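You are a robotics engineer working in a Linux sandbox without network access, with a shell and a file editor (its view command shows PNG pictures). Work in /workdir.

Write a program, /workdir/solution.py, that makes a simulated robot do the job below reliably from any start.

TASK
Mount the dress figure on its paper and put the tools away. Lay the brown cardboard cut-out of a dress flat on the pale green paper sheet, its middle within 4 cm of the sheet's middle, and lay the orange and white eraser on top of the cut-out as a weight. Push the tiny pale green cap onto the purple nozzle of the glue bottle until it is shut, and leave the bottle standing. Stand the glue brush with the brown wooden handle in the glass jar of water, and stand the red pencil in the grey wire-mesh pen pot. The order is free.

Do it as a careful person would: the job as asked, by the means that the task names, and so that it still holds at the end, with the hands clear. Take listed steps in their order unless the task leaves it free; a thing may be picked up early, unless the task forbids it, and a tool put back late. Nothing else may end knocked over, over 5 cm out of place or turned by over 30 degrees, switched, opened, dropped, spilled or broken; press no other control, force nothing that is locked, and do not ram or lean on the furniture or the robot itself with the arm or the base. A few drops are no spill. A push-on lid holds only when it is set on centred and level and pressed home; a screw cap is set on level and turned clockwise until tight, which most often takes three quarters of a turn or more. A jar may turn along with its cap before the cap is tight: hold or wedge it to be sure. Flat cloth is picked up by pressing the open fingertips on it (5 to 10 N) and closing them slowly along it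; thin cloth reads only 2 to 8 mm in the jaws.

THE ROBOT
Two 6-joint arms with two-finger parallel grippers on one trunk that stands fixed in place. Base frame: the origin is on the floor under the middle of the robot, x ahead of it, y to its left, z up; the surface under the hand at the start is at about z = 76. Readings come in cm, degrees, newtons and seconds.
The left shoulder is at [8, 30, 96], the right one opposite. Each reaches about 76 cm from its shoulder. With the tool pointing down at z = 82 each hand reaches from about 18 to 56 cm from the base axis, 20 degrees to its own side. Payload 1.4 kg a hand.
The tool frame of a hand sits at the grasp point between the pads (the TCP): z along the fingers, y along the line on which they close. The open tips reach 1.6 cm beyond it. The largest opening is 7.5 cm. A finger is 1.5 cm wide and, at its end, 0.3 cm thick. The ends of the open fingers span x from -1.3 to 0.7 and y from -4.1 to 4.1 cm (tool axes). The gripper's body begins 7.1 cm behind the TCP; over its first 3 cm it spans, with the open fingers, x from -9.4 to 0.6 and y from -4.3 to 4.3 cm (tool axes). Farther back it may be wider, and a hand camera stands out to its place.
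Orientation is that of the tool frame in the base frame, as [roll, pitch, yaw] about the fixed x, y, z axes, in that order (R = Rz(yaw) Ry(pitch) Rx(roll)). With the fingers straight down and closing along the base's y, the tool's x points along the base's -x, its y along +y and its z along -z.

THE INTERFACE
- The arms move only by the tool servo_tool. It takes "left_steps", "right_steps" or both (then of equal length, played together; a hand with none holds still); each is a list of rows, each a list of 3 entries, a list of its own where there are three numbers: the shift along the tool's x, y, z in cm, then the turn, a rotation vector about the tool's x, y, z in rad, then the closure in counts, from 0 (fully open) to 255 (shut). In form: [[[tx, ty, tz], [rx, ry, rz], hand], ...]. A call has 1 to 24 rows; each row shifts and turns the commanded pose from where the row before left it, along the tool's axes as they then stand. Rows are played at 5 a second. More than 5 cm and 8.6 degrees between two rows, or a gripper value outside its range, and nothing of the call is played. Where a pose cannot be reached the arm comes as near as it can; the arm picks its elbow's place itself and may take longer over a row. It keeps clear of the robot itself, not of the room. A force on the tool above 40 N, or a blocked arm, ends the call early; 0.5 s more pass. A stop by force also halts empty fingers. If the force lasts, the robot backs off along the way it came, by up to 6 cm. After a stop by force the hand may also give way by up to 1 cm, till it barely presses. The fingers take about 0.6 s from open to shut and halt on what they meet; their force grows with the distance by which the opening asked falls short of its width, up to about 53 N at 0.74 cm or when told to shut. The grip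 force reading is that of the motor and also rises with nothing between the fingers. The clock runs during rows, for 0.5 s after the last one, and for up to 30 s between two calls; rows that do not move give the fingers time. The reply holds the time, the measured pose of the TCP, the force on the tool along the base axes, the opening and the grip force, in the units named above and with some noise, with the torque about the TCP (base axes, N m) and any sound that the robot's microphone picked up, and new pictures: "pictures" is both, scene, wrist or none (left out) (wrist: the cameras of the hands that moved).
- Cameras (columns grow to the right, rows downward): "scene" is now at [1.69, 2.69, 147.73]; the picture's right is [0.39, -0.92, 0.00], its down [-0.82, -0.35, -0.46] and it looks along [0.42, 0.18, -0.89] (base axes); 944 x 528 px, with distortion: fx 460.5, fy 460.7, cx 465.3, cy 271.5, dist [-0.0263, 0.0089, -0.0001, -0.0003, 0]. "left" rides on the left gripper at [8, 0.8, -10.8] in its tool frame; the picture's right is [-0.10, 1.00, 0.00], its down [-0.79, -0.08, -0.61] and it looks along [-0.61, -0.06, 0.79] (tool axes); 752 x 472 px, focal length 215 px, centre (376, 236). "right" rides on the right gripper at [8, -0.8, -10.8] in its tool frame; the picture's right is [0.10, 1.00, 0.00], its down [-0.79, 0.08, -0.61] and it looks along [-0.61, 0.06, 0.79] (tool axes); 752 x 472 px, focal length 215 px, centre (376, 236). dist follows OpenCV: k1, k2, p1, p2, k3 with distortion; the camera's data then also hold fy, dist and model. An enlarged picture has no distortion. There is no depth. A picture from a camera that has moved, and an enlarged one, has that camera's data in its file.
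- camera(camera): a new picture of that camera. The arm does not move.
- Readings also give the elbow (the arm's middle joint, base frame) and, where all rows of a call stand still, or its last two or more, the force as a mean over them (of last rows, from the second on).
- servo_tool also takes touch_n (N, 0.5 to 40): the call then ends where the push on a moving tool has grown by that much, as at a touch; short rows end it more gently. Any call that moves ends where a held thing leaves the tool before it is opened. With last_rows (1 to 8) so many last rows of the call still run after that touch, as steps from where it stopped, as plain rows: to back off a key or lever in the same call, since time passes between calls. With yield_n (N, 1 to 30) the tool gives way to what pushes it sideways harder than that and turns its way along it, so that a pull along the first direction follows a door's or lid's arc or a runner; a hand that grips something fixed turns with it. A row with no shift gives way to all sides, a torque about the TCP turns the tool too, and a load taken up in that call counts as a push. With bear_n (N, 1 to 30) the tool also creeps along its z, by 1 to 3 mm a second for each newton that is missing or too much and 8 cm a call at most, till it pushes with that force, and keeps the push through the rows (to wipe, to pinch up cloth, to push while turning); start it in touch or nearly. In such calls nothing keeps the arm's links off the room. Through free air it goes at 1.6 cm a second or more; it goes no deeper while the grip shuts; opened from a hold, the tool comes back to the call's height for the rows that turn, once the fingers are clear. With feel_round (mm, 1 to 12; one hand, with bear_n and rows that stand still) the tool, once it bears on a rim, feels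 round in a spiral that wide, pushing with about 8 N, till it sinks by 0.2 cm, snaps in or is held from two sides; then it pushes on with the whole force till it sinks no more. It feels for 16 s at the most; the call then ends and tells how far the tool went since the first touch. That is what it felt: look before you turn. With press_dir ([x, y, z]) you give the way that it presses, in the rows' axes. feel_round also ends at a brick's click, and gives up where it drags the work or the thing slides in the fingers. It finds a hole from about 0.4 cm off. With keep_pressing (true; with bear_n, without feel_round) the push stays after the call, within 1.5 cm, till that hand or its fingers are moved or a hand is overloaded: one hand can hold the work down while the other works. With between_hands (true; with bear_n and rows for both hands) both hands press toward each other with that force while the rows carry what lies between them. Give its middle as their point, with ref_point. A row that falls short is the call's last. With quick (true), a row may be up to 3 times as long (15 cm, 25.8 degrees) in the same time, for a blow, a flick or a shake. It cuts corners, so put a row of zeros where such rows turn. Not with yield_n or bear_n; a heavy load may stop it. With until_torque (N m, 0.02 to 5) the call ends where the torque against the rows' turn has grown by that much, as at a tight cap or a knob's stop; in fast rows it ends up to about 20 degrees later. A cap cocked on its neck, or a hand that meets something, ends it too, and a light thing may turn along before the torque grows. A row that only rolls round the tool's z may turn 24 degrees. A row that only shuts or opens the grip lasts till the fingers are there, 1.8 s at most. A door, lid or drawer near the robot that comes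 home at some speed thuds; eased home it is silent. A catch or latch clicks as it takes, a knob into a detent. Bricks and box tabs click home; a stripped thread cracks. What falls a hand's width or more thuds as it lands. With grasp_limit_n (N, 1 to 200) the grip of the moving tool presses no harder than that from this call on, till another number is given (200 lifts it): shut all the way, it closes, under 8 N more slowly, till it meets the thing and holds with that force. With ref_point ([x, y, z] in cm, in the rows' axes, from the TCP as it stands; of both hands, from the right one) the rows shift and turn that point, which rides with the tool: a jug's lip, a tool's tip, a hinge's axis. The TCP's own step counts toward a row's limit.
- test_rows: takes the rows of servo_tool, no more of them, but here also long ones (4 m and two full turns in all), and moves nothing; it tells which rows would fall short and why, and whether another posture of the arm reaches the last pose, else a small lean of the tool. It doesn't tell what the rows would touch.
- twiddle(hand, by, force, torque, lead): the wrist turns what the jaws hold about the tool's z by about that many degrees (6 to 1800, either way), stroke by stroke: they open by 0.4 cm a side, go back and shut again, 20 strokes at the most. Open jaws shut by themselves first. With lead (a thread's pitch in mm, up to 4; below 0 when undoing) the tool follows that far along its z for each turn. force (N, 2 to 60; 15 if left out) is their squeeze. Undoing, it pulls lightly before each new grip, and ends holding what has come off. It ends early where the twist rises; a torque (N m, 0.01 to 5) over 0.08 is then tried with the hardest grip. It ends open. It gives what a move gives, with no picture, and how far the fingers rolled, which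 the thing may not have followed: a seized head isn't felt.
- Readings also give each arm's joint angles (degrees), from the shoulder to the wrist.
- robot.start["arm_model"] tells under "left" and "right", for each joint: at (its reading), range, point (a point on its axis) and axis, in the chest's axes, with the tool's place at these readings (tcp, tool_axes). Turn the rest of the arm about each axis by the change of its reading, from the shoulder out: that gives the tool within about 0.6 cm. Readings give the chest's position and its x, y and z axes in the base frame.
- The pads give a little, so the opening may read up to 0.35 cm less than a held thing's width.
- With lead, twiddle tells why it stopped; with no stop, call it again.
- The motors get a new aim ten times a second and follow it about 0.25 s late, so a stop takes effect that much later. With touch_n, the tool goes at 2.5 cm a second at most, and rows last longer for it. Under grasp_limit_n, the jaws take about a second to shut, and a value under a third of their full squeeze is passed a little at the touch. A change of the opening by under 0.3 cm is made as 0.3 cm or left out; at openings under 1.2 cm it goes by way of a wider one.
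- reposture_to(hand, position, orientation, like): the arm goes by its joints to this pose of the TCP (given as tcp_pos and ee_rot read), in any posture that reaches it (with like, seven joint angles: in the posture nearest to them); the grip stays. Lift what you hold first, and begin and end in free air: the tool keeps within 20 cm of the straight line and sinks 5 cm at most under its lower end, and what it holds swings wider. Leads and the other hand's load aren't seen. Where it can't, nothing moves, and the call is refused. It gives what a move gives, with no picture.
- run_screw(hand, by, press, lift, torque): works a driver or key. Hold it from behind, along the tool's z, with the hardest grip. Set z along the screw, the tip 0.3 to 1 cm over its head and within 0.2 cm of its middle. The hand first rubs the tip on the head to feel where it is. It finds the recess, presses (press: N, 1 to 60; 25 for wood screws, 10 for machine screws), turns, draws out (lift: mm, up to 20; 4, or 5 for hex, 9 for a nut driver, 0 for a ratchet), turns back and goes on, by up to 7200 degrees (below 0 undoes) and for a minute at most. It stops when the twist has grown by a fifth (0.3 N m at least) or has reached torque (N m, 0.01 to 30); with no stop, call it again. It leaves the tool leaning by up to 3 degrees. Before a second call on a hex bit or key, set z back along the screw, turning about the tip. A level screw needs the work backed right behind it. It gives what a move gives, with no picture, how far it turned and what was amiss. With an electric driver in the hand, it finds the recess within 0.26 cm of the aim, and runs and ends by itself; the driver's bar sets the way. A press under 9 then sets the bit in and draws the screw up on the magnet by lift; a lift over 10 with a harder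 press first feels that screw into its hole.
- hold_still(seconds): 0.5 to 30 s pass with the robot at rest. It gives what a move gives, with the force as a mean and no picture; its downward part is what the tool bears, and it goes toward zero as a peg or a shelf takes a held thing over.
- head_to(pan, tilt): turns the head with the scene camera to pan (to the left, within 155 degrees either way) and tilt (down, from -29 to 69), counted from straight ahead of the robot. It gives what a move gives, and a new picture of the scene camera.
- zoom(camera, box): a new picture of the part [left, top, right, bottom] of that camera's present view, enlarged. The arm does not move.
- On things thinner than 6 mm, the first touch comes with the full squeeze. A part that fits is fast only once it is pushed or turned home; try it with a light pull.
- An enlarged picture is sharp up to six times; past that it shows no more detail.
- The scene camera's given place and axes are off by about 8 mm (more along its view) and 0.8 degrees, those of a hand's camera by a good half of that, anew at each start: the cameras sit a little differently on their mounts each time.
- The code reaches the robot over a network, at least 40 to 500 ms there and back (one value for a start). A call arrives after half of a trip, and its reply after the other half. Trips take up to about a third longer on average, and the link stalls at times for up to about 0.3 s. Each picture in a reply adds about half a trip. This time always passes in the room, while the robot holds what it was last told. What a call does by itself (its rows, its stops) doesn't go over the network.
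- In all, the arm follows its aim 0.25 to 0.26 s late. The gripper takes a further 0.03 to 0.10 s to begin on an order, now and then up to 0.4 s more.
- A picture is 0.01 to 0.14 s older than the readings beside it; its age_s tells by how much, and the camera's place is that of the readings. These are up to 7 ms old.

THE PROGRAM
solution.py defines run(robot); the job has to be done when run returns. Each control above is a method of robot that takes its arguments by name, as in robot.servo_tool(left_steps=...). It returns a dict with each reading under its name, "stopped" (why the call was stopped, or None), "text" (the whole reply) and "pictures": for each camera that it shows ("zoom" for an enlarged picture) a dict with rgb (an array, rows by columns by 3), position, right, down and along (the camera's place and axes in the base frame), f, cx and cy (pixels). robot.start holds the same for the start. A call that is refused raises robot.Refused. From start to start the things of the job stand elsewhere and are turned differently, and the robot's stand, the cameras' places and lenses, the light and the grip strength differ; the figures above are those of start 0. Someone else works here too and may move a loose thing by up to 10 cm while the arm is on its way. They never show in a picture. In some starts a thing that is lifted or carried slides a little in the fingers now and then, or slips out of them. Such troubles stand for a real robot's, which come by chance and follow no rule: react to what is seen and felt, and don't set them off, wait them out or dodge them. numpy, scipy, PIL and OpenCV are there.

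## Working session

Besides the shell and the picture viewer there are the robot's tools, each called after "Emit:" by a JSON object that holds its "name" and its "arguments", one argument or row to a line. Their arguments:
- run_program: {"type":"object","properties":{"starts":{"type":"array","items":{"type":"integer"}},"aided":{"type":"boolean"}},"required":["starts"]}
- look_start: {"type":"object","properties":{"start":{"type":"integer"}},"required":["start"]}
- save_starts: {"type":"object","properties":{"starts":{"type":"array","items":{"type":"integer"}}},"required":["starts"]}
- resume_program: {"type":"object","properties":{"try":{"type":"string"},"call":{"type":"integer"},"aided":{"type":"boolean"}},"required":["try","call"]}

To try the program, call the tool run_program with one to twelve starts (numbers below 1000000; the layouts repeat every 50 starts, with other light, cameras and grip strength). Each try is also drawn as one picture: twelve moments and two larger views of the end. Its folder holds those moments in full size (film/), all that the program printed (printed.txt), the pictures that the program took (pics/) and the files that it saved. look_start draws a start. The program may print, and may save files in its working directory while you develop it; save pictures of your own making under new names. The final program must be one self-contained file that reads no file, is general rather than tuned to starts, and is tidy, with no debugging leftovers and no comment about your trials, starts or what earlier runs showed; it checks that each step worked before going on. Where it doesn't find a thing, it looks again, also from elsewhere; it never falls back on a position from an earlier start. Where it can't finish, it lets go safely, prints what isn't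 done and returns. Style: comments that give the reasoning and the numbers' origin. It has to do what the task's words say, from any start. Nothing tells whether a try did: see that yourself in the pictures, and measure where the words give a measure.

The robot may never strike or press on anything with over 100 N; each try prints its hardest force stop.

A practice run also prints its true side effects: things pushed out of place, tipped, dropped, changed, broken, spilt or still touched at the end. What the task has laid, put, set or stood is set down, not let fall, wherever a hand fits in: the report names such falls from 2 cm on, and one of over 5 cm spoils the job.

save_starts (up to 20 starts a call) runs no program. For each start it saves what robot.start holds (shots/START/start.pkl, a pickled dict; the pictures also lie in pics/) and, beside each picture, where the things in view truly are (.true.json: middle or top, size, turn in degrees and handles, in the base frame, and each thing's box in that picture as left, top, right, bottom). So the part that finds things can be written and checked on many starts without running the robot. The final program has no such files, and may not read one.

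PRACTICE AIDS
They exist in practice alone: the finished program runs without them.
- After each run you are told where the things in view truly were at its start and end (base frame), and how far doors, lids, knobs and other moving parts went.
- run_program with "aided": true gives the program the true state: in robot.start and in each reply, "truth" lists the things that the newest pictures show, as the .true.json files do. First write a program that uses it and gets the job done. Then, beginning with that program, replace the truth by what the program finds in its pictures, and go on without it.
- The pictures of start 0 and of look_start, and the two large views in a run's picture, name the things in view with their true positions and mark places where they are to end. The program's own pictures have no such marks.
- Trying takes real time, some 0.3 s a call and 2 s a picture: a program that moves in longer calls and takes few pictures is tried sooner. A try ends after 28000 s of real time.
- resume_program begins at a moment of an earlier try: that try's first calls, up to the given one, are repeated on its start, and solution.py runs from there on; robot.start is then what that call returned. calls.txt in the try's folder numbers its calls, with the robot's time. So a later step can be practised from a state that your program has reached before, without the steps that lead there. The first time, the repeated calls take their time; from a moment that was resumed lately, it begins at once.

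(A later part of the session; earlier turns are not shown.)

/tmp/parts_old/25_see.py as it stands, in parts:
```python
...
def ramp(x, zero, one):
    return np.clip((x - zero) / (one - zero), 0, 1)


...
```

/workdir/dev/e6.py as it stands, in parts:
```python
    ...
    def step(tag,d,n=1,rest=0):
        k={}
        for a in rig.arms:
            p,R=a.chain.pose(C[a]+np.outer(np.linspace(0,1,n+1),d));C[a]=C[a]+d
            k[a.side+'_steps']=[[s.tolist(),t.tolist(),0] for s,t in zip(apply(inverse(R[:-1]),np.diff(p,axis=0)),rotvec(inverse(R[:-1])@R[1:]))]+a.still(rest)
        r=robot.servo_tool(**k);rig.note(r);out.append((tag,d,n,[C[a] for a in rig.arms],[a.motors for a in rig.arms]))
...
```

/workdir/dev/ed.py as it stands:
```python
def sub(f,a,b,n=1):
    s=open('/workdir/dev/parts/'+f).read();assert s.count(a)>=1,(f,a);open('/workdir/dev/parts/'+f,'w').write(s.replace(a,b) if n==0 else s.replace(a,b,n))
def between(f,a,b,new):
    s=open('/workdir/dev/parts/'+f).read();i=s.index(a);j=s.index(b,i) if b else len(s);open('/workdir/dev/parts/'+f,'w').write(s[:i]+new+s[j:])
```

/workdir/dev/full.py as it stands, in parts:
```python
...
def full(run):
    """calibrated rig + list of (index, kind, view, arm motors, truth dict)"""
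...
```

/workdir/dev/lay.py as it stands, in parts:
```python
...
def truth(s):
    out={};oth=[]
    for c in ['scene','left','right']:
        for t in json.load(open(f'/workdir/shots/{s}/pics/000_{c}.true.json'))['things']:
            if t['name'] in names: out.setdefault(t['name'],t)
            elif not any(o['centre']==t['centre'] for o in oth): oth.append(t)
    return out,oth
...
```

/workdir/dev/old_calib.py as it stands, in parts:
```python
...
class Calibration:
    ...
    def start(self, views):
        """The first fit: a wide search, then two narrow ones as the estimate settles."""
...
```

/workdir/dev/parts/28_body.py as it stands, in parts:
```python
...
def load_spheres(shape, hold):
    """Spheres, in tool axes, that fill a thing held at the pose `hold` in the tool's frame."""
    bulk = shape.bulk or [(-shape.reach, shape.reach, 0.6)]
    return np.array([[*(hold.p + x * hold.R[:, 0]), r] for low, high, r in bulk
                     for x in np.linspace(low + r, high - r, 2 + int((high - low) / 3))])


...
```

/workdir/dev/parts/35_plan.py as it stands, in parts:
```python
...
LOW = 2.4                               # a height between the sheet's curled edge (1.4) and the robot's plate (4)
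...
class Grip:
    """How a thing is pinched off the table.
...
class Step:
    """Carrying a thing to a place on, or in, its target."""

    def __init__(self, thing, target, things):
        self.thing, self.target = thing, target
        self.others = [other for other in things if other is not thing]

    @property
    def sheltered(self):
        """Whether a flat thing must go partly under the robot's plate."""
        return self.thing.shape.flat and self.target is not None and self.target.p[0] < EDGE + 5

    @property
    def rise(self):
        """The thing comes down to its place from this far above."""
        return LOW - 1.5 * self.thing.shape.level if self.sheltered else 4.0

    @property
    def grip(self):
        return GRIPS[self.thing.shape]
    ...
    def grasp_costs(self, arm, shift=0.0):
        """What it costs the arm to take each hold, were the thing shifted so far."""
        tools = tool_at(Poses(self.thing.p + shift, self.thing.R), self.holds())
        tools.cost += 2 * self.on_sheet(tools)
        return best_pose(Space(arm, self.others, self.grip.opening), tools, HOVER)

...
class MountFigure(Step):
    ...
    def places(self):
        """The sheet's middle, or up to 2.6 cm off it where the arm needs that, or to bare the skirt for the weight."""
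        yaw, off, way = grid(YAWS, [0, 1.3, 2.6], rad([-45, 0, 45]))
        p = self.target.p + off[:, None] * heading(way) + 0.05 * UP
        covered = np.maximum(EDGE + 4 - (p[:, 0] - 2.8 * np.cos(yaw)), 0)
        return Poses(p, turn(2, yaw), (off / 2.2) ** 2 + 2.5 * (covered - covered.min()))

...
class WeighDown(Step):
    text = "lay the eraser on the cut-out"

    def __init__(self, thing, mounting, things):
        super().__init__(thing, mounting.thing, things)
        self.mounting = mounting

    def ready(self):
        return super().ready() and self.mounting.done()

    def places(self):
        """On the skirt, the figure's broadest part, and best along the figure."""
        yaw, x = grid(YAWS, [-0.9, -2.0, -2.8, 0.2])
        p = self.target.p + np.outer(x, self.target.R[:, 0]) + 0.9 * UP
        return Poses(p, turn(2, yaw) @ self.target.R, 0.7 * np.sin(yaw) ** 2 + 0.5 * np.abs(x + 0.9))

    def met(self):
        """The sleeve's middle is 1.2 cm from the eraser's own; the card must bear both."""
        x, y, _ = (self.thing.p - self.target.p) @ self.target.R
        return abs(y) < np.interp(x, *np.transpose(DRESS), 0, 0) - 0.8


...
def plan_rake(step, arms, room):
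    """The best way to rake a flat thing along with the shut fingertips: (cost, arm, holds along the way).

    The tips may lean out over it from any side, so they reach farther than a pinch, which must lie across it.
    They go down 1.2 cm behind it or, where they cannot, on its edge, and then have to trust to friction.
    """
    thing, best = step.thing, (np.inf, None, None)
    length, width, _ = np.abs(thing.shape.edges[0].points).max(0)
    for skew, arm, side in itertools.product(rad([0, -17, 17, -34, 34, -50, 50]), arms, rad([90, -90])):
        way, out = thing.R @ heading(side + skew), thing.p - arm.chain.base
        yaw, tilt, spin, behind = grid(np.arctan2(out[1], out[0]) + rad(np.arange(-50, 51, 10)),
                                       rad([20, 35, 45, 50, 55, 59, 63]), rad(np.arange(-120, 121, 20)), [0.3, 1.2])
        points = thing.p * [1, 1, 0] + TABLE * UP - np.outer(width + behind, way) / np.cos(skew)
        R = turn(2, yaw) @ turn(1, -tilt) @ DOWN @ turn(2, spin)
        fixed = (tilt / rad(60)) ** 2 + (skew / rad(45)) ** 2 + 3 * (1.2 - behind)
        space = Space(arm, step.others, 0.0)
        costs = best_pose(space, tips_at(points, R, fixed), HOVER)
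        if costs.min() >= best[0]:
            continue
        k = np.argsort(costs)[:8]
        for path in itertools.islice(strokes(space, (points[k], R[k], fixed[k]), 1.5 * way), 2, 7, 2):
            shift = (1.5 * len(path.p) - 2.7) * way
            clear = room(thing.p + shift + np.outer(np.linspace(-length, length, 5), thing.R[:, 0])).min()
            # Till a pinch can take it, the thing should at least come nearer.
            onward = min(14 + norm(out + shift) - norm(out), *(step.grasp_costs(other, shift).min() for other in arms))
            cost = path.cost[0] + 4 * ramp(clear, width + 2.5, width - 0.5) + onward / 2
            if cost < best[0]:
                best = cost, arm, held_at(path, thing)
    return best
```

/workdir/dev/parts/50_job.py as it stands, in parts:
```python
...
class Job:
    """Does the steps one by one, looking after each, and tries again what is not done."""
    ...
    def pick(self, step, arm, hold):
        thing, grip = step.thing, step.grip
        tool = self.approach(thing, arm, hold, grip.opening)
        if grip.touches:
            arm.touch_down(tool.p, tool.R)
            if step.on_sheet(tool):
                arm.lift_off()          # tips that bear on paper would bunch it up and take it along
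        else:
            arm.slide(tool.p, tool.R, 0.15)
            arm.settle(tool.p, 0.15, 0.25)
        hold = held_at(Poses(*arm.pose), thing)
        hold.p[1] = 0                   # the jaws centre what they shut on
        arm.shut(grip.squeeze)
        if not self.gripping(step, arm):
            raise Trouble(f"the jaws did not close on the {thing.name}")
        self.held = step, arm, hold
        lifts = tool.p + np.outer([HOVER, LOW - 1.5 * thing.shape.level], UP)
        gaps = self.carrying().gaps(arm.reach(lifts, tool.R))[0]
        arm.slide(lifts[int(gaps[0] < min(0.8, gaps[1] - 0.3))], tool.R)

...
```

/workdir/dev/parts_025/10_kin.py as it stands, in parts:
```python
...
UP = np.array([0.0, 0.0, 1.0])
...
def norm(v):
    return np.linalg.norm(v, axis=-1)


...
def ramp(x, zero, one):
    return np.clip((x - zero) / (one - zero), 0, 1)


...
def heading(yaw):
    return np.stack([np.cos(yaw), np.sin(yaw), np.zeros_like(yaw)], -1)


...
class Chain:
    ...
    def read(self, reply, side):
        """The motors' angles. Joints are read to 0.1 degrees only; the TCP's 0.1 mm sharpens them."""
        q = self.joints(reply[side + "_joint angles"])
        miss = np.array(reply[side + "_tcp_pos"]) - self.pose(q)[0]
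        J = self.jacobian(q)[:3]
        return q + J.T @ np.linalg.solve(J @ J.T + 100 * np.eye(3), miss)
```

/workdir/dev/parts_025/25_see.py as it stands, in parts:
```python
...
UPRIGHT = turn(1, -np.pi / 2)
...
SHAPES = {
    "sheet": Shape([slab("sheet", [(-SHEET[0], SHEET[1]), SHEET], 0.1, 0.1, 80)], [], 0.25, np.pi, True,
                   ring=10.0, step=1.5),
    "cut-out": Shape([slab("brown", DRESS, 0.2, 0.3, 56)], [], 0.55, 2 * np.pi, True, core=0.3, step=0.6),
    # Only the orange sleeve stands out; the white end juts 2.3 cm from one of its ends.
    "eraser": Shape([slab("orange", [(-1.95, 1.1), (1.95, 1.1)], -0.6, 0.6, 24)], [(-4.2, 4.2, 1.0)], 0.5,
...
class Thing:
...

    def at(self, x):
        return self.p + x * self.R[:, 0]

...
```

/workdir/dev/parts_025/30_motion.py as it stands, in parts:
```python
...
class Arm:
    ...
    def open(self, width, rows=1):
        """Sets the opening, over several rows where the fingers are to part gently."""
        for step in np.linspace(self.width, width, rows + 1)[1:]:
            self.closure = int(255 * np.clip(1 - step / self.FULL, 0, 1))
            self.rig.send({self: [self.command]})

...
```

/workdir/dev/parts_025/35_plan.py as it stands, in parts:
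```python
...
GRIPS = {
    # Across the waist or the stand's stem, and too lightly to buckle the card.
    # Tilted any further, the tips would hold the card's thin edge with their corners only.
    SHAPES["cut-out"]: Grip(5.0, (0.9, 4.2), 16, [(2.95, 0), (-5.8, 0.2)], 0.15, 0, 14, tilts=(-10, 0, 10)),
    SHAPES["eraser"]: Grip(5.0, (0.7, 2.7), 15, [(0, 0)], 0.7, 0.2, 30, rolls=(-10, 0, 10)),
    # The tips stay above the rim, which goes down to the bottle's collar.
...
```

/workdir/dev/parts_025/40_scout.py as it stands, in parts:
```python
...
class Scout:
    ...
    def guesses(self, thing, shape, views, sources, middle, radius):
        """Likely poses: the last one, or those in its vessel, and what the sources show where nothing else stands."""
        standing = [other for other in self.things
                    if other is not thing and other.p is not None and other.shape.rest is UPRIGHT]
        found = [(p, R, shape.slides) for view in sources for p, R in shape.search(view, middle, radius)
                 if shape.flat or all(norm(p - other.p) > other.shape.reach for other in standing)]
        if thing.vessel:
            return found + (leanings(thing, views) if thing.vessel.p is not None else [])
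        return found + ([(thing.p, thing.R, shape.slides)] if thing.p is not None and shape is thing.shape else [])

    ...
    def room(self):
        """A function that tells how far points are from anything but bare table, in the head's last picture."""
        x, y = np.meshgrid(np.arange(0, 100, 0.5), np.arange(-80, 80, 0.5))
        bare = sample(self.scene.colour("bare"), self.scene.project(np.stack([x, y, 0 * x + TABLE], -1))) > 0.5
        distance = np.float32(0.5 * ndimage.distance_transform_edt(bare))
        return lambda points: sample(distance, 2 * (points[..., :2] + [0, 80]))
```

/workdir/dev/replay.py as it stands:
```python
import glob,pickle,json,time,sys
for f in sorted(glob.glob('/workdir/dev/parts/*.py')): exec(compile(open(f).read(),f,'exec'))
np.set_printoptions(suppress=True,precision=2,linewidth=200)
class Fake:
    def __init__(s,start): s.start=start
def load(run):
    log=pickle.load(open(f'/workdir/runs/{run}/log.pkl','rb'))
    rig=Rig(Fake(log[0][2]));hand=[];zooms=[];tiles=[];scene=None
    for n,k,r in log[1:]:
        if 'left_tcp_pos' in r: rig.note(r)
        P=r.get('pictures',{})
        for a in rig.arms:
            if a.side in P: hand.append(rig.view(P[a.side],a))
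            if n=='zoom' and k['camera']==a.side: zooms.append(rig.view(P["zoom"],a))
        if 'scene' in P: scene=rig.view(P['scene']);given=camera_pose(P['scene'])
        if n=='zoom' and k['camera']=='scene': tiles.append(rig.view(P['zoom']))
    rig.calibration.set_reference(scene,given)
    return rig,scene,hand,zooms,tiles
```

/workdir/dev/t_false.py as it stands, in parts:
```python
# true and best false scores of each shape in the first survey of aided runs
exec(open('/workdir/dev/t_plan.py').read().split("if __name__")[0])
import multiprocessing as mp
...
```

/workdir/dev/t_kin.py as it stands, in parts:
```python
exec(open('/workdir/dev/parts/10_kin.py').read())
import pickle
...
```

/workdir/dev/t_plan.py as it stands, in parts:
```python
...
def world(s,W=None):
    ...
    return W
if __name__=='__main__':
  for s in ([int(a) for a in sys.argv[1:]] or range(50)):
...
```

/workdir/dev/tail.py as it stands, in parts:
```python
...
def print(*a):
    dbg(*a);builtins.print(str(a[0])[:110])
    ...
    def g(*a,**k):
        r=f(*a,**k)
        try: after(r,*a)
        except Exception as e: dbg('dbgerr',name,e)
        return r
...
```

```bash
cd /workdir; python3 - <<'E'
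exec(open('dev/ed.py').read())
sub('35_plan.py','return LOW - 1.5 * self.thing.shape.level if self.sheltered else 4.0','return LOW - self.height if self.sheltered else 4.0')
sub('35_plan.py','''    """Carrying a thing to a place on, or in, its target."""
''','''    """Carrying a thing to a place on, or in, its target."""

    height = 0.05                       # of a flat thing's origin, once it lies on its target
''')
sub('35_plan.py','heading(way) + 0.05 * UP','heading(way) + self.height * UP')
sub('35_plan.py','''    text = "lay the eraser on the cut-out"
''','''    text = "lay the eraser on the cut-out"
    height = 0.9
''')
sub('35_plan.py','self.target.R[:, 0]) + 0.9 * UP','self.target.R[:, 0]) + self.height * UP')
sub('50_job.py','LOW - 1.5 * thing.shape.level','LOW - thing.shape.level')
sub('35_plan.py','''    length, width, _ = np.abs(thing.shape.edges[0].points).max(0)
''','''    width, spine = thing.shape.edges[0].points[:, 1].max(), load_spheres(thing.shape, thing.pose)[:, :3]
''')
between('35_plan.py','''            clear = room(thing.p + shift''','''            # Till a pinch''','''            # Raked at a skew, the thing goes somewhere between the stroke's way and straight across itself.
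            swept = spine + np.linspace(0, [shift, thing.R[:, 1] * (thing.R[:, 1] @ shift)], 4)[1:, :, None]
            knocks = sum(ramp(norm((swept - other.p)[..., :2]).min(-1) - other.shape.reach - width, 1.5, -0.5).mean()
                         for other in step.others if other.standing)
''')
sub('35_plan.py','4 * ramp(clear, width + 2.5, width - 0.5) + onward / 2','15 * knocks + 4 * ramp(room(spine + shift).min() - width, 2.5, -0.5) + onward / 2')
sub('25_see.py','''    def at(self, x):''','''    @property
    def standing(self):
        return self.p is not None and self.shape.rest is UPRIGHT

    def at(self, x):''')
sub('40_scout.py','''        standing = [other for other in self.things
                    if other is not thing and other.p is not None and other.shape.rest is UPRIGHT]
''','''        standing = [other for other in self.things if other is not thing and other.standing]
''')
E
python3 dev/t_plan.py 0 6 7 8 18 19 33 34 38 42 2>&1 | cut -c1-260
```

```text
0 Mount cut-out r 0.2 t0>0 | at[34.  -6.9] gap6.2 low79.4 via [[49.0, -21.0, 100.0], [29.0, -9.0, 92.0], [29.0, -9.0, 82.0]] | RAKE eraser b3.2 r [2. 2.] t59>65 e41 g0.4 | RAKE eraser b2.7 l [-3. -0.] t50>47 e36 g0.4 | RAKE eraser b2.4 l [6. 1.] t45>50 e36 g0.
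6 Mount cut-out r 0.0 t0>0 | at[ 29.  -11.9] gap6.1 low79.5 via [[49.0, -18.0, 100.0], [27.0, -10.0, 92.0], [27.0, -10.0, 82.0]] | RAKE eraser b2.8 r [-6. -7.] t35>35 e44 g2.6 | Weigh eraser r 0.7 t20>20 | at[ 29.7 -12.5] gap5.9 low79.9 via [[54.0, -18.0, 92.0
7 Mount cut-out r 0.0 t0>0 | at[ 29.  -11.9] gap0.8 low79.4 via [[43.0, -19.0, 97.0], [32.0, -12.0, 92.0], [32.0, -12.0, 82.0]] | RAKE eraser b4.1 r [-3. -6.] t35>29 e48 g1.5 | Weigh eraser r 2.0 t10>10 | at[ 28.1 -11.9] gap1.2 low80.0 via [[48.0, -8.0, 102.0]
8 RAKE cut-out b5.0 r [-8.  5.] t20>20 e49 g3.2 | Mount cut-out r 0.2 t0>0 | at[34.  -6.9] gap4.3 low79.5 via [[46.0, -12.0, 100.0], [29.0, -9.0, 92.0], [29.0, -9.0, 82.0]] | Weigh eraser r 3.4 t41>41 | at[33.2 -7.2] gap2.8 low80.0 via [[58.0, -4.0, 98.0], [37
18 Mount cut-out r 0.0 t0>0 | at[ 29.  -16.9] gap4.9 low79.5 via [[48.0, -30.0, 92.0], [32.0, -17.0, 97.0], [32.0, -17.0, 87.0], [32.0, -17.0, 82.0]] | RAKE eraser b2.3 r [ 5. -4.] t45>43 e50 g2.1 | Weigh eraser r 5.3 t41>41 | at[ 28.1 -16.9] gap2.9 low80.0 vi
19 Mount cut-out r 0.0 t0>0 | at[ 39.  -11.9] gap6.8 low79.4 via [[54.0, -21.0, 102.0], [42.0, -12.0, 92.0], [42.0, -12.0, 82.0]] | RAKE eraser b2.3 r [-9. -3.] t55>43 e36 g1.5 | Weigh eraser r 3.8 t41>41 | at[ 38.1 -11.9] gap7.1 low80.0 via [[63.0, -22.0, 98.
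33 Mount cut-out r 1.0 t10>10 | at[ 34.  -11.9] gap2.4 low79.5 via [[49.0, -19.0, 100.0], [33.0, -18.0, 92.0], [33.0, -18.0, 82.0]] | RAKE eraser b2.2 r [ 2. -9.] t55>46 e55 g0.5 | Weigh eraser r 2.0 t40>40 | at[ 33.8 -12.8] gap4.6 low79.9 via [[64.0, -18.0, 9
34 Mount cut-out r 0.2 t0>0 | at[ 34.  -16.9] gap6.2 low79.5 via [[48.0, -23.0, 92.0], [39.0, -19.0, 97.0], [29.0, -19.0, 92.0], [29.0, -19.0, 82.0]] | RAKE eraser b2.6 r [-9. -2.] t45>45 e41 g2.5 | Weigh eraser r 1.3 t14>14 | at[ 33.2 -17.2] gap5.6 low80.0 vi
38 Mount cut-out r 0.2 t0>0 | at[ 34.  -11.9] gap6.2 low79.5 via [[49.0, -18.0, 100.0], [29.0, -14.0, 92.0], [29.0, -14.0, 82.0]] | RAKE eraser b2.7 r [-7. -6.] t59>51 e45 g0.9 | Weigh eraser r 2.9 t31>31 | at[ 33.2 -12.2] gap5.1 low79.9 via [[58.0, -12.0, 93.
42 Mount cut-out r 0.7 t10>10 | at[34.  -6.9] gap5.5 low79.4 via [[49.0, -20.0, 100.0], [29.0, -11.0, 92.0], [29.0, -11.0, 82.0]] | RAKE eraser b2.9 r [-7. -5.] t63>47 e31 g0.5 | Weigh eraser r 4.0 t41>41 | at[33.3 -7.5] gap3.8 low79.9 via [[59.0, -5.0, 98.0],
```

```bash
cd /workdir; cat > /tmp/w.py <<'E'
exec(open('/workdir/dev/t_plan.py').read().split("if __name__")[0])
import matplotlib;matplotlib.use('Agg')
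E
python3 -c "import matplotlib" ; cat > dev/top.py <<'E'
# usage: top.py layouts : top maps of the true layouts
exec(open('/workdir/dev/t_plan.py').read().split("if __name__")[0])
ims=[]
for s in map(int,sys.argv[1:]):
    W=world(s);im=np.full((400,500,3),255,np.uint8);px=lambda p:(int(250-5*p[1]),int(420-5*p[0]))
    cv2.rectangle(im,px([15.3,43]),px([0,-43]),(80,80,80),-1)
    for y in(30,-30): cv2.circle(im,px([6,y]),int(5*58),(200,200,255),1)
    for n,t in W.items():
        if t.p is None: continue
        if t.standing: cv2.circle(im,px(t.p),int(5*t.shape.reach),(0,0,0),1)
        elif n=='eraser':
            c=np.array(truth(s)[0]['eraser']['centre']);P=c+np.array([[3.1,1.1,0],[3.1,-1.1,0],[-3.1,-1.1,0],[-3.1,1.1,0]])@t.R.T;cv2.fillPoly(im,[np.array([px(p) for p in P])],(0,100,255))
        else:
            P=t.p+t.shape.edges[0].points@t.R.T;cv2.polylines(im,[np.array([px(p) for p in P])],True,(0,120,0),1)
        cv2.putText(im,n[:3],px(t.p),0,.35,(255,0,0))
    cv2.putText(im,str(s),(5,20),0,.7,(0,0,0));ims.append(im)
while len(ims)%3: ims.append(0*im)
cv2.imwrite('/tmp/top.png',np.vstack([np.hstack(ims[i:i+3]) for i in range(0,len(ims),3)]))
E
python3 dev/top.py 0 18 19 33 38 42
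```

```text
Traceback (most recent call last):
  File "<string>", line 1, in <module>
    import matplotlib
ModuleNotFoundError: No module named 'matplotlib'
```

View /tmp/top.png

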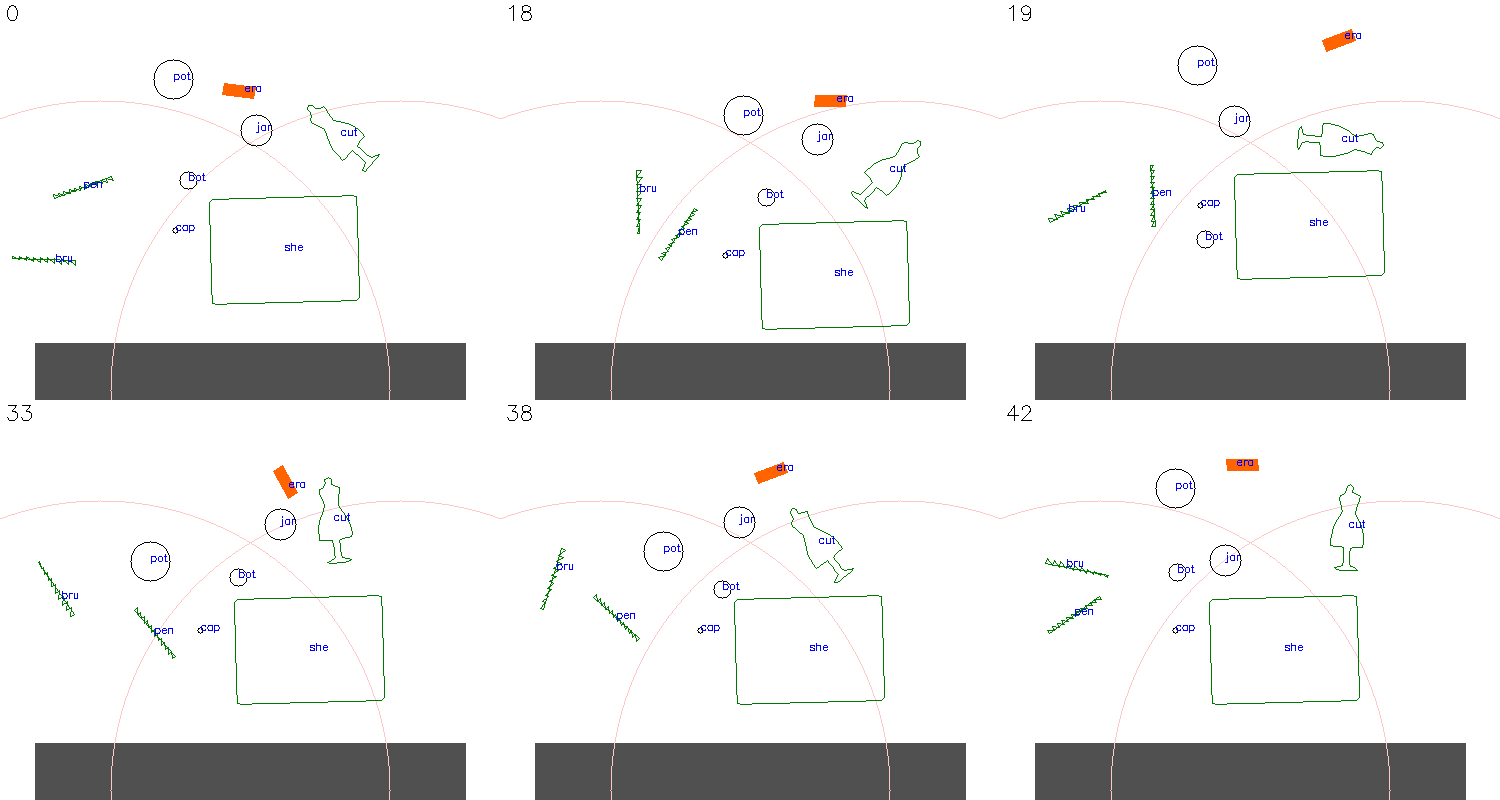

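```bash
cd /workdir; cat > /tmp/sk.py <<'E'
exec(open('/workdir/dev/t_plan.py').read().split("if __name__")[0])
for s in (0,6,7,8,18,19,22,28,33,34,38,42,48):
    o=[]
    for op,sk in ((5.6,30),(7,45),(7.5,60),(7.5,90)):
        GRIPS[SHAPES['eraser']]=g=Grip(op,(0.7,3.4),15,[(0,0)],0.7,0.2,30,rolls=(-10,0,10),skews=np.arange(-sk,sk+1,15),tilts=(-20,-10,0,10,20,30,40,45))
        job=Job(Fake(pickle.load(open(f'/workdir/shots/{s}/start.pkl','rb'))));W=world(s,{t.name:t for t in job.things})
        W['cut-out'].p=W['sheet'].p
        st=job.weighing;best=(np.inf,)
        for arm in job.rig.arms:
            c=st.grasp_costs(arm);T=g.tools;skew=np.degrees(np.arcsin(np.abs(T.R[:,0,1])))
            c=c-(skew/35)**2+np.minimum(skew/35,1)**2;k=c.argmin()
            if c[k]<best[0]: best=(c[k],arm.side[0],round(skew[k]),round(np.degrees(np.arccos(-T.R[k,2,2]))))
        o.append(f'{best[0]:.1f} {best[1:]}')
    print(s,*o,sep=' | ')
E
python3 /tmp/sk.py
```

```text
0 | inf () | inf () | inf () | inf ()
6 | 9.4 ('r', 29, 31) | 2.9 ('r', 45, 40) | 2.9 ('r', 60, 40) | 2.9 ('r', 60, 40)
7 | 10.0 ('r', 30, 40) | inf () | inf () | inf ()
8 | 3.0 ('r', 15, 41) | 2.9 ('r', 45, 40) | 3.0 ('r', 45, 40) | 3.0 ('r', 45, 40)
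18 | 5.9 ('r', 15, 22) | 7.8 ('r', 29, 46) | 8.5 ('r', 29, 46) | 8.5 ('r', 29, 46)
19 | inf () | inf () | inf () | inf ()
22 | 3.6 ('r', 29, 41) | 2.9 ('r', 45, 40) | 2.9 ('r', 60, 40) | 2.9 ('r', 60, 40)
28 | 4.2 ('r', 15, 31) | 5.4 ('r', 44, 22) | 5.1 ('r', 60, 45) | 3.5 ('r', 75, 40)
33 | inf () | inf () | inf () | inf ()
34 | inf () | inf () | 5.6 ('r', 59, 46) | 4.8 ('r', 90, 45)
38 | inf () | inf () | inf () | inf ()
42 | inf () | inf () | inf () | inf ()
48 | 4.3 ('r', 0, 22) | 4.9 ('r', 44, 41) | 2.6 ('r', 59, 10) | 1.7 ('r', 90, 20)
```

```bash
cd /workdir; python3 - <<'E'
exec(open('dev/ed.py').read())
sub('35_plan.py','- other.shape.reach - width, 1.5, -0.5).mean()','- other.shape.reach - width, 0.5, -2).mean()')
sub('35_plan.py','15 * knocks','8 * knocks')
E
python3 dev/t_plan.py 0 18 33 38 2>&1 | tr '|' '\n' | grep -E "RAKE|Weigh|undone|NONE"| cut -c1-160
```

```text
 RAKE eraser b3.2 l [-7.  6.] t55>42 e36 g0.0 
 Weigh eraser l 2.8 t31>31 
 RAKE eraser b2.3 r [ 5. -4.] t45>43 e50 g2.1 
 Weigh eraser r 5.3 t41>41 
 RAKE eraser b2.2 r [ 2. -9.] t55>46 e55 g0.5 
 Weigh eraser r 2.0 t40>40 
 RAKE eraser b2.7 r [-7. -6.] t59>51 e45 g0.9 
 Weigh eraser r 2.9 t31>31 
```

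```bash
cd /workdir; python3 - <<'E'
exec(open('dev/ed.py').read())
sub('10_kin.py','return np.clip((x - zero) / (one - zero), 0, 1)','return np.clip((x - zero) / (one - zero), 0, 1)')
E
grep -n "overflow" -r runs/025_start316/printed.txt; grep -n "ramp(" dev/parts/*.py | wc -l; dev/build.sh
```

```text
1:solution.py:58: RuntimeWarning: overflow encountered in divide
21
```

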